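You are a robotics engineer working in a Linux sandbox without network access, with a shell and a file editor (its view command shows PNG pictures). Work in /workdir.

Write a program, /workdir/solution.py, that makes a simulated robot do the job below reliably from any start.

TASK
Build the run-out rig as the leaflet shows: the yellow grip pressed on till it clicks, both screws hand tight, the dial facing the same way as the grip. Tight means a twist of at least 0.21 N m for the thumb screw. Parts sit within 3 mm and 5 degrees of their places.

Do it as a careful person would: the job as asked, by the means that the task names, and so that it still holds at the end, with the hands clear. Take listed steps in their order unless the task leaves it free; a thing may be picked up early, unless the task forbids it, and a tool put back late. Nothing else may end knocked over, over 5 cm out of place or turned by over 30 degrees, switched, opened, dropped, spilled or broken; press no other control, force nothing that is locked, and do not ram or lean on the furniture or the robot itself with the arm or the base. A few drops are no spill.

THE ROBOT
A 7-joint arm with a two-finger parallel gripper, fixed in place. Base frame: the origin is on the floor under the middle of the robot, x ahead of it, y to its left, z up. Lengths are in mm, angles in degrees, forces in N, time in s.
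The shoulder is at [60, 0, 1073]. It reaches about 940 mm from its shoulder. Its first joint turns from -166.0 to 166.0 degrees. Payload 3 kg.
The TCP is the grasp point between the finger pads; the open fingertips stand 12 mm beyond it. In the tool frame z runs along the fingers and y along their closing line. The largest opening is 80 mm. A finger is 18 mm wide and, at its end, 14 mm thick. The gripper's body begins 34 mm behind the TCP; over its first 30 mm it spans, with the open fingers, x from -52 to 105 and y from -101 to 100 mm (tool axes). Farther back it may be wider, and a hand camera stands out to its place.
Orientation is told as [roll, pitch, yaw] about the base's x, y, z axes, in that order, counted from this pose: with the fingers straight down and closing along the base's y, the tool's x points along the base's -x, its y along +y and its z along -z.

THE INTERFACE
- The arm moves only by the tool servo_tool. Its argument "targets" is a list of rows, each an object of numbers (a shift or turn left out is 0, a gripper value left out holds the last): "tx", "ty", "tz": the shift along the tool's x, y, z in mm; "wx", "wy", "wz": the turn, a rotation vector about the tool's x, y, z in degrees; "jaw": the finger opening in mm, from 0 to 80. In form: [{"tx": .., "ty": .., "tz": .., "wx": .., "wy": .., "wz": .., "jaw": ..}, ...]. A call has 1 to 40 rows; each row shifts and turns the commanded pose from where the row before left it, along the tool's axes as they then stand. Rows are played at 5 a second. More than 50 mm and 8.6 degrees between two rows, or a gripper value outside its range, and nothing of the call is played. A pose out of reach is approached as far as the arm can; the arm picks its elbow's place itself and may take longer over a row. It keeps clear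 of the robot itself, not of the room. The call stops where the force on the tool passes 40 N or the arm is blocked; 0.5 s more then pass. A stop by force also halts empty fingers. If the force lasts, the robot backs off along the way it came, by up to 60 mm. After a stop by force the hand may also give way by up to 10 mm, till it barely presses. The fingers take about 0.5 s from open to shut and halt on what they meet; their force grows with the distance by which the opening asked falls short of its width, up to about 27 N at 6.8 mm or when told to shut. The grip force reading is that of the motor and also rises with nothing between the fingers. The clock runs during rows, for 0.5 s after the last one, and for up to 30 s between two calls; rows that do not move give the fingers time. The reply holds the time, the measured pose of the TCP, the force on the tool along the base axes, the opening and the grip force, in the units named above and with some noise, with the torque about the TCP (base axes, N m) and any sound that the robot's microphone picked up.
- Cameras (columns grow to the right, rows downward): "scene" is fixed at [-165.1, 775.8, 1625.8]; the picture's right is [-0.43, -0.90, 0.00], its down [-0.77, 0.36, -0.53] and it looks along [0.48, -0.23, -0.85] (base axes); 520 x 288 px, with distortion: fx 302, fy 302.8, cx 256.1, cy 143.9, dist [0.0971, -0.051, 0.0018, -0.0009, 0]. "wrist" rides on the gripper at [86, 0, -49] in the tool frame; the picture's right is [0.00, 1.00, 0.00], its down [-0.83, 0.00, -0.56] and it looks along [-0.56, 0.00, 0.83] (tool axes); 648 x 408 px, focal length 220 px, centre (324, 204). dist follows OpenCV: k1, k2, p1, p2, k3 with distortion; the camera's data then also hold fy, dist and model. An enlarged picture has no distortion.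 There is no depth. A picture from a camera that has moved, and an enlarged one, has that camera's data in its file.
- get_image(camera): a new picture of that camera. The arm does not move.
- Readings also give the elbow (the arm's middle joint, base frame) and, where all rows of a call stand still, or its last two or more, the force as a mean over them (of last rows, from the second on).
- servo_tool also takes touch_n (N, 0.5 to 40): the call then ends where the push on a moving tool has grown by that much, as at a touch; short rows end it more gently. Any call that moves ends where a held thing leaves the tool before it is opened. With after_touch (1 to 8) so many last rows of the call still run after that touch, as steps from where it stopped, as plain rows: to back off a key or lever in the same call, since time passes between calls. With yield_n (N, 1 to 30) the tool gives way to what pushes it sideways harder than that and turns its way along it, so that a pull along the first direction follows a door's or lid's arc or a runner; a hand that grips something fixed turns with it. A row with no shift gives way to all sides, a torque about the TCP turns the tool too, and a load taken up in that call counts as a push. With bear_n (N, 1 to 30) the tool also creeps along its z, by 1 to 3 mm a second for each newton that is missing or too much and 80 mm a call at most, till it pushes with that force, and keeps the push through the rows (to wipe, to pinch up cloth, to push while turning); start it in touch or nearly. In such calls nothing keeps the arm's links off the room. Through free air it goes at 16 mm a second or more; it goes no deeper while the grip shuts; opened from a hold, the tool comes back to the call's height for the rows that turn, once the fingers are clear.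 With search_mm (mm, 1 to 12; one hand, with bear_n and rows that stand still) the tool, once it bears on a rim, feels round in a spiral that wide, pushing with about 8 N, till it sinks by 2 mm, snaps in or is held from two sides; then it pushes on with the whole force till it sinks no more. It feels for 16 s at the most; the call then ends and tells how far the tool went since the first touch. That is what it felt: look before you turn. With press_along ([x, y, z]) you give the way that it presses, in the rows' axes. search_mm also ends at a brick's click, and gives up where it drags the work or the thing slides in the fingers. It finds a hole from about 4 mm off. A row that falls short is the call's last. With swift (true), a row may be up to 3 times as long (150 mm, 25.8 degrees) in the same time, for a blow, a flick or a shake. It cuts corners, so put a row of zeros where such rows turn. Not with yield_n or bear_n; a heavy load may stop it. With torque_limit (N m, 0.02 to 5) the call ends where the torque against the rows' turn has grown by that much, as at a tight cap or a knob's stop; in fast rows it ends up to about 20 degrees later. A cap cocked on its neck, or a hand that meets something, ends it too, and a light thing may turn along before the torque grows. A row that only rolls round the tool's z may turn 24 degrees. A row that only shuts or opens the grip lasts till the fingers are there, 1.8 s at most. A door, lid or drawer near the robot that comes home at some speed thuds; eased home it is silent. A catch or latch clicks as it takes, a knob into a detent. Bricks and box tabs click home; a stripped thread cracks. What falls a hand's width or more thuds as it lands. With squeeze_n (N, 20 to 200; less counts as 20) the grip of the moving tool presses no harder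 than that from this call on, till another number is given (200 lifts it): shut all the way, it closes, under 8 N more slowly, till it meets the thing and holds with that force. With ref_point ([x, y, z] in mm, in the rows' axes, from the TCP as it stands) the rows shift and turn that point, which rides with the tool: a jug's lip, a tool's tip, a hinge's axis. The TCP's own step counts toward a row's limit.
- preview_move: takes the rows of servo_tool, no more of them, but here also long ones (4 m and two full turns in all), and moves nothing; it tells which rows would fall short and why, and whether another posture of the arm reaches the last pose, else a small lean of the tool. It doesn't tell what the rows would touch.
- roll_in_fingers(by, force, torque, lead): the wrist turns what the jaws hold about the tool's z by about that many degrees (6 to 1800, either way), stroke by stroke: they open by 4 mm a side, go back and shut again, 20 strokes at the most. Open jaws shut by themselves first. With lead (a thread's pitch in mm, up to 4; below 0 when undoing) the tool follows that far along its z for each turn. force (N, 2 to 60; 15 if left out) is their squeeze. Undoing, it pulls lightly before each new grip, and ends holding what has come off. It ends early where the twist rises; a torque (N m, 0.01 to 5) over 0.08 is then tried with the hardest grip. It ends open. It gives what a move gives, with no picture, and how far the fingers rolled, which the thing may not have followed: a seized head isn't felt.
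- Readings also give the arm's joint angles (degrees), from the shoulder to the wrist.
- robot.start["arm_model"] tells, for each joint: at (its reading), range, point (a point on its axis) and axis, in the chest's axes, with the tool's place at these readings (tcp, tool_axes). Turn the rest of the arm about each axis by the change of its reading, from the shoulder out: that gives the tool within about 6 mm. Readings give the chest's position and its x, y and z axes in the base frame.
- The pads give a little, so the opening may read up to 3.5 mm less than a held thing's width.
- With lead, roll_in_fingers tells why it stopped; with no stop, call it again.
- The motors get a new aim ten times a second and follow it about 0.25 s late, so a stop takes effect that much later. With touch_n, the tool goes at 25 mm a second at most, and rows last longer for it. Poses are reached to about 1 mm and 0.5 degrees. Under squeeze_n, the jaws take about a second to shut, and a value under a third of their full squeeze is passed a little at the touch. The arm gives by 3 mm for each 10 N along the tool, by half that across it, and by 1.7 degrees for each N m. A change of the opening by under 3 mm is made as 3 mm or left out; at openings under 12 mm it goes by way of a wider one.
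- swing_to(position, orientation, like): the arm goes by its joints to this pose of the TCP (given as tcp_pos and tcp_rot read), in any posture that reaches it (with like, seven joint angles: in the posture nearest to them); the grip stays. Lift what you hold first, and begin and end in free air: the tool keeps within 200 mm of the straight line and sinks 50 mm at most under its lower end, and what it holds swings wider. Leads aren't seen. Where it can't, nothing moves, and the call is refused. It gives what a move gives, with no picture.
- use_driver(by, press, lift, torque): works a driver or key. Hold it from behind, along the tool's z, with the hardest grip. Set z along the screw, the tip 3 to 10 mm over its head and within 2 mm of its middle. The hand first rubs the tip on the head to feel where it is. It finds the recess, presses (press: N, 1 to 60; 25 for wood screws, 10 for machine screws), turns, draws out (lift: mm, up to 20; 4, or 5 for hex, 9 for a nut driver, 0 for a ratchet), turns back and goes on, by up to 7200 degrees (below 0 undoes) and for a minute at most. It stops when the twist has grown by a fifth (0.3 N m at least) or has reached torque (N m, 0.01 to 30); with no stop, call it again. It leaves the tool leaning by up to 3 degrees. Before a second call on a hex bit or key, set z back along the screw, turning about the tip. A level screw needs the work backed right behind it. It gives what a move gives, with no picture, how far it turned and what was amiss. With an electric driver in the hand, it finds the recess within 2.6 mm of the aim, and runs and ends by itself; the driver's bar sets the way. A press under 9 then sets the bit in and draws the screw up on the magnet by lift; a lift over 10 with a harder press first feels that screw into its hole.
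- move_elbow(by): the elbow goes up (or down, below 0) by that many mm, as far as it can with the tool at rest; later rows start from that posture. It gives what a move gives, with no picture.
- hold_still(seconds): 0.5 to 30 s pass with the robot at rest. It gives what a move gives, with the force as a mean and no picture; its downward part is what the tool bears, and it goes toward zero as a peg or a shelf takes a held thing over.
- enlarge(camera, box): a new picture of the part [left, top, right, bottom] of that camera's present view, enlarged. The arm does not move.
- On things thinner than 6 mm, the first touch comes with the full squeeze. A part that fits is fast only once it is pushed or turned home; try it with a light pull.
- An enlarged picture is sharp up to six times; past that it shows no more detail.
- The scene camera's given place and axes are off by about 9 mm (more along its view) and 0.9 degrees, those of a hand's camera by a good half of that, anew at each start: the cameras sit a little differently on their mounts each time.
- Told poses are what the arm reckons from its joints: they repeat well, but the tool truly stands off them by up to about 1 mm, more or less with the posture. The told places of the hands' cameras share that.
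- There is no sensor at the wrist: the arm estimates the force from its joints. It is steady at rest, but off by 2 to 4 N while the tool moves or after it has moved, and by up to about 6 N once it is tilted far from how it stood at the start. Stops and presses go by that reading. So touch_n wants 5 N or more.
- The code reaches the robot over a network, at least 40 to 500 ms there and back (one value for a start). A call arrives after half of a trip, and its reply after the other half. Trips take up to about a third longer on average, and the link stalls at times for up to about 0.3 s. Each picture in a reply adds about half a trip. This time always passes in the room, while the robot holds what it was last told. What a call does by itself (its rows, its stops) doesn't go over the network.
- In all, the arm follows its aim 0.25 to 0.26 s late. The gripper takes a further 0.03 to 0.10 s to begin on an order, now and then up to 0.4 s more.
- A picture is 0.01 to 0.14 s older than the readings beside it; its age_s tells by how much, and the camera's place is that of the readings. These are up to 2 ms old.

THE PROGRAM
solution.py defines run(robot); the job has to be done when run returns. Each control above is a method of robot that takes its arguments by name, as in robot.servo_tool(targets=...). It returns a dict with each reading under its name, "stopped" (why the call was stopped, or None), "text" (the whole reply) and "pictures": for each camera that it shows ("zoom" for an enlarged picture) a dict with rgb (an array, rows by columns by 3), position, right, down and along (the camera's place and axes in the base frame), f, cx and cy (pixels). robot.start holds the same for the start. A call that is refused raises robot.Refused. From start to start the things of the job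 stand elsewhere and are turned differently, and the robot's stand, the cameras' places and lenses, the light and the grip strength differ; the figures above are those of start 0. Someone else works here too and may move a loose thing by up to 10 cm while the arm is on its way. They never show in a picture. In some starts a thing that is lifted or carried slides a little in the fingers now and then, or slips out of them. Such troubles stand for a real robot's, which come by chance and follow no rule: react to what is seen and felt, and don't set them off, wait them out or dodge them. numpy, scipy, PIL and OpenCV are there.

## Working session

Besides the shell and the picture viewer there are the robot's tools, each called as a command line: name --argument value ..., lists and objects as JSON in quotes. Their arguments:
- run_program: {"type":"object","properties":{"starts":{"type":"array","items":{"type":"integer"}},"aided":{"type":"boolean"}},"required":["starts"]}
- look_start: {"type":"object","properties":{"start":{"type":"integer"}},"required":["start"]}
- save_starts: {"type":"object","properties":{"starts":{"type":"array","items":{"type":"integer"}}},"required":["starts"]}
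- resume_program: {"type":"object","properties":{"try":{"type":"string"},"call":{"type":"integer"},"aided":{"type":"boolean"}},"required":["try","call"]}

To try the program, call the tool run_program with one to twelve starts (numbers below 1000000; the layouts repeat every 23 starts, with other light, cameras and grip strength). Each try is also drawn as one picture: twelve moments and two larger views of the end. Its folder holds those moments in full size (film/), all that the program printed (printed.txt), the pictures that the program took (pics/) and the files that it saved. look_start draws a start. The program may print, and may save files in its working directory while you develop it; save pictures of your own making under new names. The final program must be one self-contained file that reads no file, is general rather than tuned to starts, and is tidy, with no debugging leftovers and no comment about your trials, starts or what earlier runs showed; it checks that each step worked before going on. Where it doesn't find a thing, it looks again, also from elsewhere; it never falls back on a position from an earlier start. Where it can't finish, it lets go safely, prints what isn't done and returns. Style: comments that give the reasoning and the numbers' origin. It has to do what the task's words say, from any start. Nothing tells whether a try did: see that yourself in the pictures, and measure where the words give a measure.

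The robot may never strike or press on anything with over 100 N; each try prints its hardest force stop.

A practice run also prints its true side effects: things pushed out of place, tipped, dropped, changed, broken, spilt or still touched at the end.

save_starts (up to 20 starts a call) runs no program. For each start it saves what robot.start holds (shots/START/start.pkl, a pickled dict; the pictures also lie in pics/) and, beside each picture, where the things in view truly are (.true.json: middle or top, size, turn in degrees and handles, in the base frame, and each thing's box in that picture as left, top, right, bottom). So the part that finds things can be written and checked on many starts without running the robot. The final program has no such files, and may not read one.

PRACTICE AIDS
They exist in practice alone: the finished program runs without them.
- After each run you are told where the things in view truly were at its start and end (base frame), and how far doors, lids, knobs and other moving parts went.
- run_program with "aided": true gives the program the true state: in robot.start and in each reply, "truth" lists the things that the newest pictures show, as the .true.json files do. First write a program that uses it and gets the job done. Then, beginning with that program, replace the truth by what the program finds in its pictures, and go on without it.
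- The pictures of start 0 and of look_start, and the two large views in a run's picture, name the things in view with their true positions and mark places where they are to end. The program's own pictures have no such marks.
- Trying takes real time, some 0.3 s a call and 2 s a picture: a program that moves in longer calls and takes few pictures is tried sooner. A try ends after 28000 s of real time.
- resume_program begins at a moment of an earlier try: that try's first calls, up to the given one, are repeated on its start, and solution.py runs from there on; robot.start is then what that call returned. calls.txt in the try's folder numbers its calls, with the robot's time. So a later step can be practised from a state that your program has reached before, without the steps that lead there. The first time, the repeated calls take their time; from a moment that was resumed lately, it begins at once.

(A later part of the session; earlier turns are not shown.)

```bash
cd /workdir; cat src/i_find.py src/h_arm.py
```

```text
# ---------------------------------------------------------------- keeping track of the things

class Lookout:
    """Finds the things with the wrist camera and keeps the scene up to date."""

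    def __init__(self, arm, scene):
        self.arm, self.scene = arm, scene
        self.views, self.origins = [], []       # the first survey, and the things as they lay in it

    def relief(self, *left_out):
        return Relief(self.scene.known(*left_out))

    def sweep(self, bearings, pitch, reach):
        """Pictures of the table from 430 mm above it, where the hand passes over all that stands on it."""
        camera = self.arm.robot.start["pictures"]["scene"]
        work = camera["position"] + camera["along"] * (TABLE - camera["position"][2]) / camera["along"][2]
        shoulder, views = self.arm.linkage.shoulder, []
        for bearing in heading(work - shoulder) + np.array(bearings):
            eye = shift(*shoulder[:2]) @ turn(Z, bearing) @ shift(reach, 0, TABLE + 430)
            self.arm.travel(eye @ turn(Y, pitch) @ TOOL_DOWN @ shift(*-CAMERA[:3, 3]), self.relief(), 200)
            views.append(self.arm.picture([110, 0, 538, 270]))      # the part that the fingers leave free
        return views

    def survey(self, wide=False):
        """Pictures of the work area, which is where the fixed camera looks."""
        if wide:
            return self.sweep((70, 25, -25, -70), 18, 340) + self.sweep((-70, -35, -10, 10, 35, 70), 4, 640)
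        return self.sweep((38, 0, -38), 16, 380) + self.sweep((-42, -21, 0, 21, 42), 8, 610)

    def vantage(self, points, distance, earlier=(), left_out=()):
        """Goes to a pose from which the points are seen well, and otherwise than in earlier views."""
        middle, relief = points.mean(0), self.relief()
        poses = np.array([shift(*middle) @ turn(Z, yaw) @ turn(Y, pitch) @ TOOL_DOWN @ CAMERA @ shift(z=-far) @ inv(CAMERA)
                          for yaw in range(0, 360, 15) for pitch in (-20, 0, 20) for far in distance * np.array([1, 1.3, 1.7, 2.3])])
        eyes = (poses @ CAMERA)[:, :3, 3]
        q, strain = self.arm.linkage.inverse(poses)
        room = np.min([relief.room(poses, HAND_SKIN, 25), self.arm.linkage.arm_room(relief, q),
                       finger_room(relief, poses, self.arm.width, 25)], 0)
        rays = eyes[:, None, None] + np.linspace(0, 0.8, 30)[:, None, None] * (points[::1 + len(points) // 12] - eyes[:, None, None])
        hidden = (rays[..., 2] < self.relief(*left_out).under(rays)).any(1).mean(1)
        cost = (np.where(room > 20, 0.5 * strain, np.inf) + 6 * hidden + 2 * np.linalg.norm(eyes - middle, axis=1) / distance
                + np.abs(q[:, 6] - self.arm.joints[6]) / 150 + 6 * (1 + poses[:, 2, 2]))
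        for view in earlier:
            cost += 6 * np.clip(unit(eyes - middle) @ unit(view.eye - middle) - 0.7, 0, 1) / 0.3
        if np.isinf(cost.min()):
            raise Setback("no place to look from")
        self.arm.travel(poses[cost.argmin()], relief, 40)

    def calibrate(self):
        """Finds how the wrist camera sits on its mount, from pictures of the base plate from all round."""
        base, tried, views, fits = self.scene.base, [], [], []
        while len(views) < 5 and len(tried) < 8:
            self.vantage(carry(base.pose, BASE.bulk), 210, tried, [base])
            view = self.arm.close_up(carry(base.pose, BASE.corners), 25)
            tried.append(view)
            # Till then the plate may seem higher or lower than it is by more than one fit bridges.
            starts = [self.scene.narrow(BASE, shift(z=dz) @ base.pose, [view], 10) for dz in (0, -7, 7, -14, 14)]
            best = max((fit(BASE, T @ turn(Z, a), [view], [5, 5, 8, 0.6, 0.6, 2], 4)
                        for T in starts for a in range(0, 360, 90)), key=lambda f: f.support)
            if best.support > 0.65:
                views, fits = [*views, view], [*fits, best]
        if len(views) < 3:
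            raise Setback("the base plate is not seen clearly")
        for _ in range(2):
            self.arm.mount_fix, base.pose, _ = solve_mount(views, fits, BASE)
            for view in views + self.views:
                view.pose = view.told @ self.arm.mount_fix
            fits = [fit(BASE, base.pose, [view], [3, 3, 3, 0.6, 0.6, 1], 1.5) for view in views]
        self.scene.height_doubt = 0.5

    def novel(self, thing, found):
        """Marks down the poses of a dropped part whose edges showed before it was picked up: they are other things'."""
        def stale(T):
            middle = carry(T, thing.kind.middle)
            if thing.last is None or any(t.kind is thing.kind and t.distance(middle) < 15 for t in self.origins):
                return 0
            return max(0, fit(thing.kind, T, self.views, [1, 1, 0.3, 0.1, 0.1, 0.5], 1, self.scene.blockers(thing)).proof - 0.2)

        return ranked((merit - stale(f.pose), f) for merit, f in found)

    def place(self, thing, views):
        """Searches the views for the thing and notes its pose if it is there; gives the merit of that, or 0."""
        scene, block, found = self.scene, self.scene.all(WHITE_BLOCK)[0], []
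        if thing.kind is BAR and block.pose is not None:
            found = [(merit + 0.2, f) for merit, f in scene.rate(thing, [block.pose @ BAR_IN_BLOCK], views)]
        for thorough in (False, True):
            if not found or found[0][0] < 1.1:
                found = ranked(found + self.novel(thing, scene.search(thing, views, thorough)))
        if not found or found[0][0] < 0.85 or found[0][1].support < 0.45:
            if thing.kind is not LEAFLET:       # even a rough place of the leaflet keeps the arm off it
                thing.pose = None
            return 0
        thing.pose = found[0][1].pose
        return found[0][0]

    def hunt(self, thing, reach):
        """Looks closely from three sides at where a part was last held: it may have fallen onto others."""
        scene, views, spot = self.scene, [], np.r_[thing.last[:2], TABLE + 30]
        area = spot + np.mgrid[-1:2, -1:2, 0:2].reshape(3, -1).T * (reach, reach, 30)
        for _ in range(3):
            self.vantage(area, 130 + 2 * reach, views, scene.things)
            views.append(self.arm.close_up(area, thing.kind.radius))
        found = self.novel(thing, scene.search(thing, views, True))
        if not found or found[0][0] < 1.1 or found[0][1].proof < 0.65:
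            found = ranked(found + self.novel(thing, scene.tumbled(thing, views, spot, reach)))
        merit, best = found[0]
        if merit > 0.85 and best.proof > (FAIR if thing.pose is None else SURE):
            thing.pose = best.pose

    def take_stock(self):
        """Finds the table and the large things, calibrates the camera on the base, then finds the parts."""
        scene = self.scene
        (block,), (bar,) = scene.all(WHITE_BLOCK), scene.all(BAR)
        for wide in (False, True):
            self.views = self.views * wide + self.survey(wide)
            scene.learn_table(self.views)
            if all([self.place(thing, self.views) for thing in scene.things if thing.kind in FIXTURES]):
                break
        if scene.base.pose is None:
            raise Setback("the base plate is not found")
        # The bar, upright in its block, is the one part tall enough to be in the hand's way.
        with scene.supposing({} if block.pose is None else {bar: block.pose @ BAR_IN_BLOCK}):
            self.calibrate()
        scene.learn_table(self.views)
        for thing in scene.things:
            if thing is not scene.base:
                self.place(thing, self.views)
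        self.origins = [Thing(thing.kind, thing.pose) for thing in scene.known()]

    def refresh(self, wide):
        """Looks over the table anew: keeps what still lies where it was, and searches for the rest."""
        scene, base = self.scene, self.scene.base
        views = self.survey() + (self.survey(True) if wide else [])
        seated, doubtful = [t for t in scene.things if t.seat is not None], []
        for thing in scene.known(*seated, *scene.all(LEAFLET)):
            (merit, found), = scene.rate(thing, [thing.pose], views)
            if merit < 0.95 or not near(found.pose, thing.pose, 3, 4):
                for lost in [thing] + seated * (thing is base):
                    lost.pose = None
        for thing in scene.things:
            if thing.pose is None and thing.seat is None:
                merit = self.place(thing, views)
                if thing.last is not None and (merit < 1.15 or np.hypot(*(thing.middle - thing.last)[:2]) > 100):
                    doubtful.append(thing)
            if thing is base and base.pose is not None:
                for part in seated:
                    part.pose = base.pose @ part.seat
        for thing in doubtful:
            self.hunt(thing, 100 if wide else 60)

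    def confirm(self, thing):
        """Refits a thing and its neighbours in a close-up; looks from elsewhere too till no doubt is left."""
        scene, kind, first, views = self.scene, thing.kind, thing.pose, []
        for attempt in range(4):
            if attempt:
                self.vantage(carry(thing.pose, kind.bulk), 170, views, [thing])
            view = self.arm.close_up(carry_all(np.array([first, thing.pose]), kind.corners).reshape(-1, 3), 40)
            views = [*views[-1:], view]
            # It may have been moved, or lie in another way than it seemed to from afar.
            poses = [thing.pose, scene.narrow(kind, thing.pose, views, 5)] + [first] * bool(attempt)
            merit, found = scene.rate(thing, poses, views)[0]
            rivals = [(m, f) for m, f in scene.search(thing, views, True)
                      if thing.distance(carry(f.pose, kind.middle)) < 20 or (m > 1 and found.proof < SURE)]
            merit, found = ranked([(merit, found)] + rivals)[0]
            if attempt and found.proof < 0.6:
                merit, found = ranked([(merit, found)] + [(m - 0.08, f) for m, f in scene.lean(thing, [found.pose], views)])[0]
            lead = np.inf
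            if kind in (STOP, GRIP, PILLAR, BAR, VEE):      # their two ends look much alike
                (_, other), = scene.rate(thing, [found.pose @ about(kind.middle, OVER)], views)
                lead = abs(found.evidence - other.evidence)
                found = max(found, other, key=lambda f: f.evidence + 5 * (f.pose[:3, 2] @ thing.pose[:3, 2] > 0))
            pose = max(kind.twins(found.pose, 1), key=lambda T: (T * thing.pose)[:3, :3].sum())
            settled = (near(pose @ shift(*kind.middle), thing.pose @ shift(*kind.middle), 8, 15)
                       and found.proof > (FAIR if attempt else SURE) and (lead > 5 or attempt > 1))
            thing.pose = pose
            if settled or merit < 0.6:
                break
        if not settled:
            thing.pose, thing.last = None, carry(first, kind.middle) if thing.last is None else thing.last
            raise Setback(f"the {kind.name} is no longer where it was")
        for other in scene.known(thing, scene.base):
            if other.seat is None:
                (merit, found), = scene.rate(other, [other.pose], [view])
                if found.proof > SURE and found.count > 60:
                    other.pose = found.pose

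    def measure(self, kind, starts, doubt, blockers, **options):
        """Fits a thing in a close-up, from the expected pose and from any further starts.

        Gives the best fit, the share of the thing's bulk that has its colour, and the view.
        """
        view = self.arm.close_up(carry_all(np.array(starts), kind.corners).reshape(-1, 3))
        fits = [fit(kind, starts[0], [view], doubt, 3, blockers, start=T, **options) for T in starts]
        best = max(fits, key=lambda f: f.proof + 0.03 * (f is fits[0]))
        return best, self.scene.scores(kind, best.pose, np.zeros((1, 3)), [view], 2.5, blockers)[1, 0], view


# ---------------------------------------------------------------- moving and looking

class Setback(Exception):
    """A step went wrong in a way that a fresh look and another attempt may mend."""


class Load:
    """A thing in the fingers: its pose in the tool frame and the opening that it was gripped at."""

    def __init__(self, thing, pose, width):
        self.thing, self.kind, self.pose, self.width = thing, thing.kind, pose, width


class Arm:
    """The robot's controls in terms of poses."""

    def __init__(self, robot):
        self.robot, self.linkage = robot, Linkage(robot.start)
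        self.mount_fix, self.load = np.eye(4), None
        self.read(robot.start)

    def read(self, reply, aims=()):
        """Takes in a reply; gives the reason if the call was stopped.

        Rows count from the commanded pose, which the tool lags behind. It is the one of aims
        that is nearest to the tool, unless the tool has left them all.
        """
        self.reply, self.width = reply, reply["width"]
        self.joints, self.force = np.array(reply["joint angles"], float), np.array(reply["force"], float)
        self.pose = shift(*reply["tcp_pos"])
        self.pose[:3, :3] = Rotation.from_euler("xyz", reply["tcp_rot"], degrees=True).as_matrix() @ TOOL_DOWN[:3, :3]
        self.aim = min(aims, key=lambda T: np.linalg.norm((T - self.pose)[:3, 3]), default=self.pose)
        if not near(self.aim, self.pose, 5 + 0.7 * np.linalg.norm(self.force), 2.5):
            self.aim = self.pose
        if self.load:
            thing = self.load.thing
            thing.last = carry(self.pose @ self.load.pose, thing.kind.middle)
            if self.width < 2:
                self.load = None
                raise Setback(f"the {thing.kind.name} has slipped out of the fingers")
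        return reply["stopped"]

    def move(self, *poses, step=45.0, rest=0, **options):
        """Goes straight from pose to pose at step mm a row; gives the reason if it was stopped."""
        path = [self.aim]
        for pose in poses:
            first, d = path[-1], to_six(inv(path[-1]) @ pose)
            n = int(max(np.linalg.norm(d[:3]) / step, np.linalg.norm(d[3:]) / min(8, 1 + step / 3))) + 1
            path += [between(first, pose, (k + 1) / n) for k in range(n)]
        path += [path[-1]] * rest
        for k in range(0, len(path) - 1, 40):
            legs = list(zip(path[k:k + 40], path[k + 1:k + 41]))
            rows = [dict(zip(("tx", "ty", "tz", "wx", "wy", "wz"), to_six(inv(a) @ b).tolist())) for a, b in legs]
            reply = self.robot.servo_tool(targets=rows, **options)
            if reply["stopped"]:
                return self.read(reply, [between(a, b, s) for a, b in legs for s in np.linspace(0, 1, 16)])
            self.read(reply, [legs[-1][1]])
        return None

    def home_in(self, goal, way, marks, tip=(0, 0, 0)):
        """Nears the goal along a direction, halting at each of the marks (mm short of it).

        The joints stick, so the tool lags by up to 2 mm. That changes little along a straight
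        line, and is steered out at a tip in the tool frame. Gives the pose to aim for from here on.
        """
        aim, pushes = goal, []
        for mark in marks:
            stopped = self.move(shift(*-mark * way) @ aim, step=8, touch_n=10)
            pushes.append(-self.force @ way)
            if stopped or pushes[-1] > pushes[0] + 9:
                raise Setback("the hand has met something")
            aim = shift(*0.6 * (carry(goal, tip) - mark * way - carry(self.pose, tip))) @ aim
        return aim

    def rise(self, height, step=12):
        return self.move(shift(z=height) @ self.aim, step=step)

    def jaws(self, width):
        self.read(self.robot.servo_tool(targets=[{"jaw": float(np.clip(width, 0, 80))}]), [self.aim])

    def polar(self, T, q7):
        """A pose as reach, bearing, height, lean (two numbers) and spin, unwound as the last joint is."""
        out = T[:3, 3] - self.linkage.shoulder
        local = turn(Z, -heading(out)) @ T
        lean = swing_onto(-Z, local[:3, 2])
        spin = heading((inv(lean @ TOOL_DOWN) @ local)[:3, 0])
        return np.r_[np.hypot(*out[:2]), heading(out), T[2, 3], rotvec(lean)[:2], q7 + (spin - q7 + 180) % 360 - 180]

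    def unpolar(self, p):
        return (shift(*self.linkage.shoulder[:2]) @ turn(Z, p[1]) @ shift(p[0], 0, p[2]) @ turn((p[3], p[4], 0), 1.0)
                @ TOOL_DOWN @ turn(Z, p[5]))

    def route(self, goal, q7, relief):
        """A way to the goal: straight up, round the shoulder high enough over everything, straight down."""
        first, last = self.polar(self.aim, self.joints[6]), self.polar(goal, q7)
        span = np.abs(last - first) * (1, np.radians(max(first[0], last[0])), 1, 5.5, 5.5, 5.5)
        s = np.linspace(0, 1, int(np.linalg.norm(span) / 40) + 3)[:, None]
        skin = [HAND_SKIN, *(carry(T, FINGER_SKIN) for T in finger_poses(np.eye(4), self.width))]
        skin = np.vstack(skin + ([carry(self.load.pose, self.load.kind.skin(6))] if self.load else []))
        routes = []
        for inward in (0, 70, 140, 220, 300):
            track = first + s * (last - first)
            track[:, 0] -= np.minimum(inward * np.sin(np.pi * s[:, 0]) ** 0.7, np.maximum(track[:, 0] - 330, 0))
            poses = np.array([self.unpolar(p) for p in track])
            # The rows cut corners and a load may hang askew, hence 25 mm all round.
            need = np.maximum(25 - relief.room(poses, skin, 25), 0)
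            need = np.maximum(need, 30 - self.linkage.arm_room(relief, self.linkage.inverse(poses)[0]))
            need = np.max([need, np.r_[need[1:], 0], np.r_[0, need[:-1]]], 0)
            need[[0, -1]] = np.minimum(need[[0, -1]], 150)
            poses[:, 2, 3] += np.minimum(np.maximum.accumulate(need), np.maximum.accumulate(need[::-1])[::-1])
            beyond = np.isinf(self.linkage.inverse(poses)[1]).sum()
            routes.append((300 * beyond + need.max() + 0.5 * inward, poses))
            if not beyond and need.max() < 60:
                break
        return min(routes, key=lambda r: r[0])[1]

    def travel(self, goal, relief, slack=8):
        """Goes through free air to within slack mm of a pose, in the posture that was planned for it."""
        (q,), _ = self.linkage.inverse(goal[None])
        for attempt in range(2):
            stopped = self.move(*self.route(goal, q[6], relief), goal)
            if not stopped:
                break
            if self.load or attempt:
                raise Setback(f"stopped on the way ({stopped})")
        # The arm picks its elbow's place itself and may wind up till it falls short. A swing by
        # the joints undoes that, but needs headroom.
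        headroom = np.clip(TABLE + 330 - goal[2, 3], 0, 130)
        if not near(goal, self.pose, 8, 3) or np.abs(self.joints - q).max() > (80 if headroom else 30):
            if headroom:
                self.rise(headroom, step=30)
            self.swing(shift(z=headroom) @ goal)
            if headroom:
                self.move(goal, step=30, touch_n=15)
        if not near(self.aim, self.pose, 2, 0.5):       # stops leave the commanded pose a little uncertain
            self.aim = self.pose
        if not near(goal, self.pose, slack, slack / 2):
            raise Setback("the arm falls short of its goal")

    def swing(self, goal):
        """Goes by the joints to a pose, if the robot finds a way."""
        angles = Rotation.from_matrix((goal @ TOOL_DOWN)[:3, :3]).as_euler("xyz", degrees=True)
        like = self.linkage.inverse(goal[None])[0][0]
        with suppress(self.robot.Refused):
            reply = self.robot.swing_to(position=goal[:3, 3].tolist(), orientation=angles.tolist(), like=like.tolist())
            self.read(reply, [goal])

    def picture(self, box):
        """An enlarged picture of a part of the wrist camera's view."""
        picture = self.robot.enlarge(camera="wrist", box=[int(round(b)) for b in box])["pictures"]["zoom"]
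        view = View(picture, self.mount_fix, [(PALM, self.pose), *((FINGER, T) for T in finger_poses(self.pose, self.width))])
        view.told[:3, 3] = self.pose[:3, 3] + view.told[:3, :3] @ -inv(CAMERA)[:3, 3]
        view.pose, view.tool = view.told @ self.mount_fix, self.pose
        return view

    def close_up(self, points, margin=12.0):
        """The most enlarged picture that holds these points, with a margin in mm."""
        p = carry(inv(self.pose @ CAMERA @ self.mount_fix), points)
        depth = np.maximum(p[:, 2:], 30)
        low, high = (((p[:, :2] + side * margin) / depth * 220 + FRAME / 2) for side in (-1, 1))
        low, high = np.clip(low.min(0), 0, FRAME), np.clip(high.max(0), 0, FRAME)
        half = FRAME / 2 * np.clip(((high - low) / FRAME).max(), 1 / 5, 1)
        middle = np.clip((low + high) / 2, half, FRAME - half)
        return self.picture([*(middle - half), *(middle + half)])
```

```bash
cd /workdir; sed -n 1,290p src/j_job.py
```

```text
# ---------------------------------------------------------------- the job

BAR_AXIS = PLATE + 18 + 6 * np.sqrt(2)      # a 12 mm bar in a square notch
BAR_BUTT = STOP_Y - 8
PILLAR_FOOT = PLATE - 6
BRIDGE_TOP = PILLAR_FOOT + 52 + 12
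SCREW_RUN = 5.0                             # from resting on its thread down to the bridge
# N m. Even a weak grip reaches the first twist; the second adds a margin as far as the fingers hold.
TIGHT, FIRM = 0.22, 0.33

# Where to try again if a part comes down on a rim, in mm across and along the closing line.
# The camera judges the first of these directions less well; the chamfers catch about 1 mm.
PECKS = [(0, 0), (1.4, 0), (-1.4, 0), (0, 1.3), (0, -1.3), (2.8, 0), (-2.8, 0),
         (1.5, 1.5), (-1.5, -1.5), (1.5, -1.5), (-1.5, 1.5)]


class Step:
    """A part and its seat on the base.

    depth is how far short of the seat the part may first touch something, rim how far short of
    it the close fit begins.
    """

    def __init__(self, name, kind, seat, rim, depth=None):
        self.name, self.kind, self.seat, self.rim = name, kind, seat, rim
        # The halts on the way in; they are closer for the grip, which needs their room on the table.
        self.marks = (depth or rim) + np.array([14, 10, 7, 4.5, 2.5]) * (0.7 if kind is GRIP else 1)


STEPS = [Step("rear vee block", VEE, shift(0, VEE_Y[0], PLATE), 9),
         Step("front vee block", VEE, shift(0, VEE_Y[1], PLATE), 9),
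         Step("end stop", STOP, shift(0, STOP_Y, PLATE), 9),
         Step("test bar", BAR, shift(0, BAR_BUTT - 3, BAR_AXIS) @ FACING_FRONT, 8, 18),
         Step("grip", GRIP, shift(0, BAR_BUTT - 134, BAR_AXIS) @ FACING_FRONT, 14, 18),
         Step("first pillar", PILLAR, shift(POST_X, POST_Y, PILLAR_FOOT), 6),
         Step("second pillar", PILLAR, shift(-POST_X, POST_Y, PILLAR_FOOT), 6),
         Step("bridge", BRIDGE, shift(0, POST_Y, BRIDGE_TOP - 12), 7),
         Step("first screw", SCREW, shift(POST_X, POST_Y, PILLAR_FOOT), 59, 64),
         Step("second screw", SCREW, shift(-POST_X, POST_Y, PILLAR_FOOT), 59, 64),
         Step("bush", BUSH, shift(0, POST_Y, BRIDGE_TOP - 11), 11),
         Step("dial", DIAL, shift(0, POST_Y, BRIDGE_TOP + 12 - 37), 23, 37)]
BUILDS_ON = {BAR: (STOP,), GRIP: (STOP, BAR), PILLAR: (PILLAR,), BRIDGE: (PILLAR,), SCREW: (BRIDGE,), DIAL: (BUSH,)}


class Job:
    def __init__(self, robot):
        self.arm, self.scene = Arm(robot), Scene()
        self.look, self.planner = Lookout(self.arm, self.scene), Planner(self.arm.linkage, self.scene)
        self.base = self.scene.base
        self.fitted = {}        # the thing that each step has put in
        self.done = set()       # the other tasks that are finished
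        self.upset = False      # whether a setback has left the hand and the table in doubt

    # ------------------------------------------------------------ measuring

    def slide(self, fitting):
        """The likeliest pose of a part that has slid or swung far, yet is still between the pads."""
        arm, kind, fits = self.arm, self.arm.load.kind, []
        now, tcp = arm.pose @ arm.load.pose, arm.pose[:3, 3]
        view = arm.close_up(carry(now, kind.corners), 30)
        offsets = np.mgrid[-36:37:2, 0:1, -36:37:2].reshape(3, -1).T @ arm.pose[:3, :3].T
        poses = [about(tcp, turn(arm.pose[:3, 1], swing)) @ now for swing in range(-60, 61, 4)]
        scores = np.array([([1, 0.3, 0] @ self.scene.scores(kind, T, offsets, [view], 1.5))
                           * kind.contains(carry(inv(T), tcp - offsets), 4) for T in poses])
        scores -= 1e-3 * np.linalg.norm(offsets, axis=1)
        for _ in range(8):
            k, i = np.unravel_index(scores.argmax(), scores.shape)
            scores[max(k - 1, 0):k + 2, np.linalg.norm(offsets - offsets[i], axis=1) < 5] = 0
            fits.append(fit(kind, shift(*offsets[i]) @ poses[k], [view], **fitting))
        return max(fits, key=lambda f: f.proof).pose

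    def measure_load(self):
        """Measures how the part sits in the fingers, between which it may have slid or swung."""
        arm, load = self.arm, self.arm.load
        now, tcp = arm.pose @ load.pose, arm.pose[:3, 3]
        fitting = dict(doubt=[1.5, 0.4, 1.5, 0.7, 2.5, 0.7], blockers=self.scene.blockers(), axes=arm.pose, pivot=tcp)
        starts = [shift(z=slide) @ about(tcp, turn(arm.pose[:3, 1], swing)) @ now
                  for slide, swing in [(0, 0), (-4, 0), (-8, 0), (4, 0), (0, 4), (0, -4)]]
        found = self.look.measure(load.kind, starts, **fitting)[0]
        if found.proof < 0.62:
            far = self.look.measure(load.kind, [self.slide(fitting)], **fitting)[0]
            # A highlight along bare steel can pass for its outline, so this has to be clearly better.
            found = far if far.proof > 0.5 and far.evidence > found.evidence + 14 else found
        # The bar may point at the camera and show few clean edges, but its vees forgive much.
        seen = found.proof > FAIR or (load.kind is BAR and found.support > 0.45)
        if not seen or abs(arm.width - load.width) > 2:
            raise Setback(f"the {load.kind.name} has shifted in the fingers")
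        load.pose = inv(arm.pose) @ found.pose

    def measure_rig(self):
        """The base's pose as it appears from here: the arm's reckoning differs with its posture."""
        arm, pose = self.arm, self.base.pose
        carried = [(arm.load.kind, arm.pose @ arm.load.pose)] if arm.load else []
        for thing in [self.base] + [t for t in self.scene.all(BRIDGE) if t.seat is not None]:
            seat = UP if thing is self.base else thing.seat
            found = self.look.measure(thing.kind, [pose @ seat], [1, 1, 0.4, 0.1, 0.1, 0.5],
                                      self.scene.blockers(thing) + carried)[0]
            if found.proof > FAIR:
                pose = found.pose @ inv(seat)
            elif found.count > 100:
                raise Setback(f"the {thing.kind.name} is no longer where it was")
        return pose

    def check(self, thing, step, goal):
        """Makes sure that a part sits in its seat, looking from elsewhere too if it seems not to."""
        kind, seat, views = thing.kind, inv(self.base.pose) @ thing.pose, []
        # The bar is free to slide lengthwise; the other parts can stick above their seats.
        out, doubt, play = (-Y, [0.8, 2.5, 0.8], 4) if kind is BAR else (Z, [0.8, 0.8, 2.5], 2.5)
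        for attempt in range(3):
            if attempt:
                self.look.vantage(carry(thing.pose, kind.bulk), 150, views, [thing])
                goal = self.measure_rig() @ seat
            starts = [shift(*self.base.pose[:3, :3] @ out * gap) @ goal for gap in (0, 4, 8, -3)]
            found, colour, view = self.look.measure(kind, starts, doubt + [2, 2, 2], self.scene.blockers(thing),
                                                    axes=self.base.pose)
            views.append(view)
            seen = found.proof > (FAIR if colour > 0.3 else SURE)
            if seen and near(found.pose @ shift(*kind.middle), goal @ shift(*kind.middle), play, 3.5):
                return
        thing.pose = found.pose if seen else None
        raise Setback(f"the {step.name} is not in its seat")

    # ------------------------------------------------------------ taking and leaving

    def come_down(self, tool, thing):
        """Lowers the fingers beside a thing, keeping their tips off the table, where they would jam."""
        arm = self.arm
        tool = shift(z=max(0, 2.3 - finger_room(Relief([]), tool[None], arm.width, 0)[0])) @ tool
        aim = arm.home_in(tool, -Z, (45, 32, 22))
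        if arm.move(aim, step=5, touch_n=8) and (arm.pose - tool)[2, 3] > 2.5:
            raise Setback(f"a finger has met something beside the {thing.kind.name}")

    def grip(self, thing, tool, width, gap):
        """Comes down round a thing with that gap beside each finger, and shuts the fingers on it."""
        arm = self.arm
        arm.jaws(width + 2 * gap)
        self.come_down(tool, thing)
        arm.jaws(0)
        if abs(arm.width - width + 0.7) > 2.5:      # the pads give a little
            arm.jaws(width + 2 * gap)
            raise Setback(f"the {thing.kind.name} is not between the fingers")

    def take(self, thing, plan):
        """Takes hold of a thing as planned; gives False if a close look calls for another plan."""
        arm, relief = self.arm, self.look.relief()
        hover = shift(z=70) @ levelled(np.array([thing.pose @ plan.grasp]))[0]
        arm.jaws(80 if finger_room(relief, hover[None], 80, 8)[0] > 10 else plan.width + 5)
        arm.travel(hover, relief)
        self.look.confirm(thing)
        relief = self.look.relief()
        (cost,), (gap,), (tool,) = self.planner.approaches(relief, np.array([thing.pose @ plan.grasp]),
                                                           np.array([plan.width]), thing.askew)
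        if np.isinf(cost):
            return False
        if not near(arm.pose, shift(z=70) @ tool, 10, 8):
            arm.travel(shift(z=70) @ tool, relief)
        self.grip(thing, tool, plan.width, gap)
        # The fingers centre and square the part; in their plane it stays where it lay.
        miss = to_six(inv(tool) @ arm.pose) * (1, 0, 1, 0, 1, 0)
        arm.load, thing.pose = Load(thing, inv(plan.grasp @ from_six(miss)), arm.width), None
        return True

    def tool_for(self, goal):
        """The tool pose that puts the held part at the goal; a round part is not spun for that."""
        load = self.arm.load
        if not load.kind.period:
            now = self.arm.pose @ load.pose
            goal = frame(*(swing_onto(now[:3, 2], goal[:3, 2]) @ now)[:3, :3].T, goal[:3, 3])
        return goal @ inv(load.pose)

    def let_go(self, pose, opening):
        arm = self.arm
        arm.load.thing.pose, arm.load = pose, None
        arm.jaws(opening)
        arm.rise(70)
        if finger_room(self.look.relief(), arm.pose[None], 80, 8)[0] > 10:
            arm.jaws(80)        # out of the camera's way

    def lay_down(self, goal, opening):
        """Lays the held part down for a new grasp."""
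        arm = self.arm
        arm.travel(shift(z=40) @ goal @ inv(arm.load.pose), self.look.relief())
        planned = self.tool_for(goal)
        with suppress(Setback):     # it is then laid down by touch alone
            self.measure_load()
        tool = self.tool_for(goal)
        # Whatever has slid, the fingers must not go lower than the table.
        tool[2, 3] += max(0, 1.5 - finger_room(Relief([]), tool[None], arm.width, 0)[0])
        if not arm.move(shift(z=8) @ tool, step=5, touch_n=8):
            arm.move(shift(z=-1) @ tool, step=1.5, touch_n=6)
        pose = tool @ arm.load.pose
        pose[2, 3] -= self.look.relief().room(pose[None], arm.load.kind.corners, 0)[0]
        self.let_go(pose if near(tool, planned, 10, 10) else None, opening)

    def draw_bar(self, block):
        """Draws the bar most of the way out of its block; puts it back and gives False if the block comes along.

        The light block locks on a bar that leans away from its middle, and frees itself from one that
        leans towards it.
        """
        arm, start, hole = self.arm, self.arm.aim, (BAR_HOLE, 0, 30)
        leaning = about(carry(block.pose, (BAR_HOLE, 0, 17)), turn(block.pose[:3, 1], 1.5)) @ start
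        arm.move(leaning, shift(*(20 * Z + 1.5 * block.pose[:3, 0])) @ leaning, step=3)
        found = self.look.measure(WHITE_BLOCK, [shift(z=h) @ block.pose for h in (0, 10, 20)], [2, 2, 3, 1, 2, 1],
                                  [(BAR, arm.pose @ arm.load.pose)], axes=block.pose)[0]
        if carry(found.pose - block.pose, hole)[2] < 7:
            return True
        arm.move(start, step=3, touch_n=10)
        self.let_go(block.pose @ BAR_IN_BLOCK, 30)
        return False

    def drag(self, plan, riders):
        """Slides the held block aside over the table, with whatever stands in it."""
        arm, load = self.arm, self.arm.load
        before = arm.pose @ load.pose
        arm.move(plan.goal @ inv(before) @ arm.aim, step=4)
        for rider in riders:
            rider.pose = arm.pose @ load.pose @ inv(before) @ rider.pose
        self.let_go(arm.pose @ load.pose, plan.release)

    def shove(self, thing):
        """Pushes a part that no grasp reaches out into the open."""
        arm, push = self.arm, self.planner.shove(thing)
        if push is None:
            raise Setback(f"no grasp reaches the {thing.kind.name}")
        tool, move = push
        arm.jaws(0)
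        arm.travel(shift(z=70) @ tool, self.look.relief())
        self.come_down(tool, thing)
        arm.move(shift(z=2) @ move @ arm.aim, step=3, touch_n=10)       # sinking fingers would wedge it on the table
        gone = (arm.pose - tool)[:3, 3] * (1, 1, 0)
        thing.pose = shift(*gone - 8 * unit(gone)) @ thing.pose     # the fingers began 8 mm clear of it
        thing.pose[2, 3] -= self.look.relief(thing).room(thing.pose[None], thing.kind.hull, 0)[0]
        arm.move(shift(*-4 * unit(gone)) @ arm.aim, shift(*70 * Z - 4 * unit(gone)) @ arm.aim, step=12)
        arm.jaws(80)

    # ------------------------------------------------------------ fitting

    def slide_in(self, step, tool, aim, way):
        """Lowers the held part into its seat; gives whether it is in far enough to be let go."""
        arm = self.arm
        for force in (10, 18):      # a chamfer takes the firmer push to draw the part aside
            gap = (tool - arm.pose)[:3, 3] @ way
            if gap < step.rim - 4 or not arm.move(shift(*(4 - step.rim) * way) @ aim, step=1.5, touch_n=force):
                arm.move(shift(*1.5 * way) @ aim, step=1.5 if step.rim < 20 else 3, touch_n=force)
            gap = (tool - arm.pose)[:3, 3] @ way
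            if gap < 2:
                break
        return gap < step.rim - 3

    def press_on(self, step, tool, aim, way):
        """Presses the grip onto the bar till it clicks; gives whether it did.

        That takes about 12 N, at which the end stop leans back on its pins by 5 mm. From about
        17 N on it rides up off them, so the push grows by a millimetre at a time.
        """
        arm, idle, clicked = self.arm, self.arm.force, False
        for ahead in [*range(-17, 0, 3), *range(0, 20)]:
            arm.move(shift(*ahead * way) @ aim, step=1.5, rest=1)
            past, push = (arm.pose - tool)[:3, 3] @ way, (idle - arm.force) @ way
            clicked = any(word in str(arm.reply.get("heard")) for word in ("snap", "click"))
            if clicked or past > 7 or (push > 7 and past < -5):
                break
        if past > 7 and not clicked:
            arm.move(shift(*-step.marks[0] * way) @ aim, step=5)
            raise Setback("the grip does not click")
        # Drawing back to the seat lets the stop stand upright again, with the bar just clear of it.
        for _ in range(4 if clicked else 0):
            past = (arm.pose - tool)[:3, 3] @ way + 0.3
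            if past < 0.5:
                break
            ahead -= max(past, ahead - 3)
            arm.move(shift(*ahead * way) @ aim, step=1.5, rest=1)
        return clicked

    def fit_in(self, step, plan, seat):
        """Carries the held part to its seat and puts it in; gives the seat's pose as it appears there."""
        arm, load, relief = self.arm, self.arm.load, self.look.relief()
        way = self.base.pose[:3, 1] if step.kind is GRIP else -Z
        planned = plan.goal @ inv(load.pose)
        arm.travel(shift(*(18 * Z - step.marks[0] * way)) @ planned, relief)
        self.measure_load()
        goal = self.measure_rig() @ seat
        pecks = PECKS[:2 if step.kind is BAR else None]     # a vee is hard to miss
        for k, peck in enumerate(pecks):
            sides = np.array([np.cross(arm.pose[:3, 1], way), arm.pose[:3, 1]])
            tool = self.tool_for(shift(*peck @ sides) @ goal)
            if not near(tool, planned, 6, 4) and np.isinf(arm.linkage.cost(relief, tool[None], np.array([arm.width]))[0]):
```

```bash
cd /workdir; sed -n 290,531p src/j_job.py
```

```text
            if not near(tool, planned, 6, 4) and np.isinf(arm.linkage.cost(relief, tool[None], np.array([arm.width]))[0]):
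                raise Setback(f"the {load.kind.name} has shifted too far in the fingers")
            aim = arm.home_in(tool, way, step.marks, load.pose[:3, 3])
            idle = arm.force
            if (self.press_on if step.kind is GRIP else self.slide_in)(step, tool, aim, way):
                self.let_go(plan.goal, plan.release)
                return goal
            felt = sides @ (arm.force - idle)
            if k == 0 and np.linalg.norm(felt) > 3:     # a chamfer pushes the part towards its seat
                pecks.insert(1, 1.2 * unit(felt))
            arm.move(shift(*-step.marks[0] * way) @ aim, step=5)
            self.measure_load()
        raise Setback(f"the {step.name} does not go in")

    def next_carry(self, step):
        """The thing to carry next for a step, and the plan; it may be a neighbour that is in the way.

        The plan is None if no grasp reaches the part.
        """
        kind, seat = step.kind, self.base.pose @ step.seat
        seats, run_up = [(seat, 0)], -step.marks[0] * self.base.pose[:3, 1] if kind is GRIP else None
        if kind is DIAL:    # it may go in facing any way, at the price of being turned afterwards
            seats += [(seat @ turn(Z, a), 1.5) for a in range(20, 360, 20)]
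        parts = sorted((t for t in self.scene.loose() if t.kind is kind), key=lambda t: t.distance(seat[:3, 3]))
        # One that was dropped may be lying in the seat.
        if not parts or any(t.pose is None and t.last is not None for t in self.scene.all(kind)):
            raise Setback(f"a {kind.name} is not found")
        for part in parts:
            riders = self.scene.riders(part)
            plan = self.planner.transfer(riders[0], []) if riders else self.planner.transfer(part, seats, run_up)
            if plan:
                return (riders or [part])[0], plan
        for part in parts:
            carry_away = self.planner.hindrance(part, seats, run_up)
            if carry_away:
                return carry_away
        return parts[0], None

    def install(self, step):
        """Brings a part to its seat, with as many changes of grasp as that takes."""
        if self.base.pose is None:
            raise Setback("the base plate is not found")
        looked = False
        for _ in range(10):
            thing, plan = self.next_carry(step)
            if plan is None:    # seen from afar, it may only have seemed to lie too close to others
                if looked:
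                    self.shove(thing)
                self.look.vantage(carry(thing.pose, thing.kind.bulk), 170, [], [thing])
                self.look.confirm(thing)
                looked = True
                continue
            riders = self.scene.riders(thing)
            holders = [t for t in self.scene.loose() if t.kind is WHITE_BLOCK and thing in self.scene.riders(t)]
            if not self.take(thing, plan) or (thing.kind is BAR and holders and not self.draw_bar(*holders)):
                continue
            if thing.kind in HOLDERS:
                self.drag(plan, riders)
                continue
            if self.arm.rise(45, step=8):
                raise Setback(f"the {thing.kind.name} does not come up")
            if not plan.final:
                self.lay_down(plan.goal, plan.release)
                continue
            seat = inv(self.base.pose) @ plan.goal
            goal = self.fit_in(step, plan, seat)
            if step.kind is not GRIP:       # its click is its proof; it then moves with the bar
                self.check(thing, step, goal)
            thing.seat, self.fitted[step] = seat, thing
            return
        raise Setback(f"no way was found to carry the {step.name}")

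    # ------------------------------------------------------------ working on fitted parts

    def go_over(self, thing, grasps, width, swing):
        """Goes over a fitted part for a grasp that can swing round it; gives the grasp and the base's pose."""
        grasp = self.planner.twist(thing, grasps, width, swing)
        if grasp is None:
            raise Setback(f"no grasp reaches the {thing.kind.name}")
        self.arm.jaws(80)
        self.arm.travel(shift(z=65) @ thing.pose @ grasp, self.look.relief())
        return grasp, self.measure_rig()

    def recheck(self, step):
        """Checks a part that was fitted earlier; if it has left its seat, its step is due again."""
        thing = self.fitted[step]
        self.look.vantage(carry(thing.pose, thing.kind.bulk), 150, [], [thing])
        goal = self.measure_rig() @ thing.seat
        try:
            self.check(thing, step, goal)
        except Setback:
            thing.seat = None
            del self.fitted[step]
            raise

    def settle_bar(self):
        """Slides the bar by its grip till it lies just clear of the end stop."""
        arm, grip = self.arm, self.fitted[STEPS[4]]
        grasps = [T @ shift(z=9) @ turn(Y, tilt) @ TOOL_DOWN for T in GRIP.twins(UP) for tilt in range(0, 360, 10)]
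        for _ in range(4):
            self.look.vantage(carry(grip.pose, GRIP.bulk), 150, [], [grip])
            rig = self.measure_rig()
            seat, way = rig @ grip.seat, rig[:3, 1]
            found = self.look.measure(GRIP, [shift(*way * d) @ seat for d in (0, -4, 4, -8, -12, -16, -20)],
                                      [0.8, 3, 0.5, 0.5, 0.5, 0.5], self.scene.blockers(grip), axes=rig)[0]
            short = (seat - found.pose)[:3, 3] @ way
            if found.proof < FAIR:
                raise Setback("the grip is not seen on the bar")
            if -1 < short < 1.8:
                return
            grip.pose = self.base.pose @ inv(rig) @ found.pose
            grasp, there = self.go_over(grip, grasps, 30, (0, 0))
            self.grip(grip, there @ inv(rig) @ found.pose @ grasp, 30, 8)
            arm.move(shift(*way * (short - 0.3)) @ arm.aim, step=1.5, touch_n=6)
            grip.pose = self.base.pose @ grip.seat
            arm.jaws(46)
            arm.rise(65)
        raise Setback("the bar does not come to lie at the end stop")

    def tighten(self, step):
        """Runs a screw down and tightens it, holding its head from above."""
        arm, screw = self.arm, self.fitted[step]
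        # At this height the fingertips stay 4 mm over the bridge when the screw is home.
        grasps = [shift(z=85) @ turn(Z, a) @ TOOL_DOWN for a in range(0, 360, 20)]
        grasp, rig = self.go_over(screw, grasps, 28, (-110, 110))
        found = self.look.measure(SCREW, [rig @ screw.seat @ shift(z=-d) for d in (0, 3, 5)], [0.5, 0.5, 2, 0.5, 0.5, 0.5],
                                  self.scene.blockers(screw))[0]
        self.grip(screw, shift(z=np.clip((found.pose - rig @ screw.seat)[2, 3], -5, 0)) @ rig @ screw.seat @ grasp, 28, 8)
        for _ in range(4):      # the thread's pitch is 1 mm
            stopped = arm.read(arm.robot.roll_in_fingers(by=900, lead=1, torque=TIGHT))
            if stopped:
                break
        tight = "torque asked" in str(stopped)
        if tight:
            arm.read(arm.robot.roll_in_fingers(by=40, lead=1, torque=FIRM))
        arm.jaws(44)
        arm.rise(65)
        if not tight:
            raise Setback(f"the {step.name} has not come tight ({stopped})")
        arm.jaws(80)
        screw.pose = self.base.pose @ screw.seat @ shift(z=-SCREW_RUN)
        self.check(screw, step, self.measure_rig() @ screw.seat @ shift(z=-SCREW_RUN))
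        screw.seat = screw.seat @ shift(z=-SCREW_RUN)

    def face_dial(self):
        """Turns the dial in its bush till it faces the way of the grip."""
        arm, dial = self.arm, self.fitted[STEPS[-1]]
        # Across the bezel, 7 mm over its middle, so that the palm clears the dial's cap.
        grasps = [shift(0, -4, 78) @ turn(Z, a) @ TOOL_DOWN for a in (90, -90)]
        for _ in range(6):
            swing = -heading(dial.seat[:3, 0])
            if self.planner.twist(dial, grasps, 56, (0, swing)) is None:
                swing /= 2      # the wrist hasn't the range for all of it at once
            grasp, rig = self.go_over(dial, grasps, 56, (0, swing))
            found = self.look.measure(DIAL, [rig @ dial.seat @ turn(Z, a) for a in (0, -10, 10)],
                                      [0.8, 0.8, 1, 1, 1, 8], self.scene.blockers(dial))[0]
            if found.proof < FAIR:
                raise Setback("the dial is not seen in its bush")
            facing = heading((inv(rig) @ found.pose)[:3, 0])
            if abs(facing) < 2:
                return
            swing += (heading(dial.seat[:3, 0]) - facing + 180) % 360 - 180
            pose = rig @ STEPS[-1].seat @ turn(Z, facing)
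            self.grip(dial, pose @ grasp, 56, 8)
            start, axis = arm.aim, pose[:3, 3] + (arm.aim - arm.pose)[:3, 3]
            arm.move(*[about(axis, turn(Z, a)) @ start for a in np.linspace(0, swing, 2 + int(abs(swing) / 7))[1:]])
            dial.seat = STEPS[-1].seat @ turn(Z, facing - rotvec(inv(start) @ arm.pose)[2])
            dial.pose = self.base.pose @ dial.seat
            arm.jaws(72)
            arm.rise(65)
        raise Setback("the dial does not come to face the front")

    # ------------------------------------------------------------ the whole

    def clear_hand(self):
        """Draws the hand up, and lays down whatever it holds."""
        arm = self.arm
        if arm.pose[2, 3] < TABLE + 220:
            arm.rise(60)
        if arm.load:
            goal = self.planner.resting_place(arm.load.thing, arm.load.pose, arm.width)
            if goal is None:    # as it is, then, with its lowest point on the table
                goal = arm.pose @ arm.load.pose
                corners = carry(goal, arm.load.kind.corners)
                goal = shift(*self.planner.free_spot(arm.load.thing) - [*corners.mean(0)[:2], corners[:, 2].min()]) @ goal
            self.lay_down(goal, arm.width + 18)
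        elif arm.width < 70 and finger_room(self.look.relief(), arm.pose[None], 80, 8)[0] > 10:
            arm.jaws(80)

    def recover(self, step, wide):
        """Clears the hand and looks anew after a setback. At the rig, it may have upset what the step builds on."""
        at_rig = self.base.pose is not None and np.hypot(*(self.arm.pose - self.base.pose)[:2, 3]) < 180
        self.clear_hand()
        for earlier in list(self.fitted) if step and at_rig else []:
            if earlier.kind in BUILDS_ON.get(step.kind, ()):
                with suppress(Setback):     # its step is then due again
                    self.recheck(earlier)
        if self.done:
            self.look.refresh(wide)

    def tasks(self):
        """What there is to do, in the leaflet's order, as (name, step or None, action)."""
        tasks = [("finding the parts", None, self.look.take_stock)]
        for step in STEPS:
            tasks.append((f"fitting the {step.name}", step, partial(self.install, step)))
            if step.kind is GRIP:
                tasks += [("checking the end stop", None, partial(self.recheck, STEPS[2])),
                          ("laying the bar at its stop", None, self.settle_bar)]
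            if step is STEPS[9]:
                tasks += [(f"tightening the {s.name}", None, partial(self.tighten, s)) for s in STEPS[8:10]]
        return tasks + [("turning the dial to the front", None, self.face_dial),
                        ("making sure that the bar is still at its stop", None, self.settle_bar)]

    def build(self):
        """Works through the tasks, starting afresh after a setback; gives those that are left undone."""
        setbacks = Counter()
        while True:
            left = [task for task in self.tasks() if task[0] not in self.done and task[1] not in self.fitted]
            if not left or setbacks[left[0][0]] >= 8:
                return [name for name, _, _ in left]
            name, step, action = left[0]
            try:
                if self.upset:
                    self.recover(step, wide=setbacks[name] > 1)
                self.upset = False
                action()
                if step is None:
                    self.done.add(name)
            except Exception as setback:     # whatever went wrong, the hand is then cleared safely
                print(f"Setback in {name}: {setback}.")
                setbacks[name] += 1
                self.upset = True


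def run(robot):
    job = Job(robot)
    left = job.build()
    try:
        job.clear_hand()
    except Exception as setback:
        print(f"Setback in clearing the hand: {setback}.")
    print("Not done: " + ", ".join(left) + "." if left else "The rig is built.")
```

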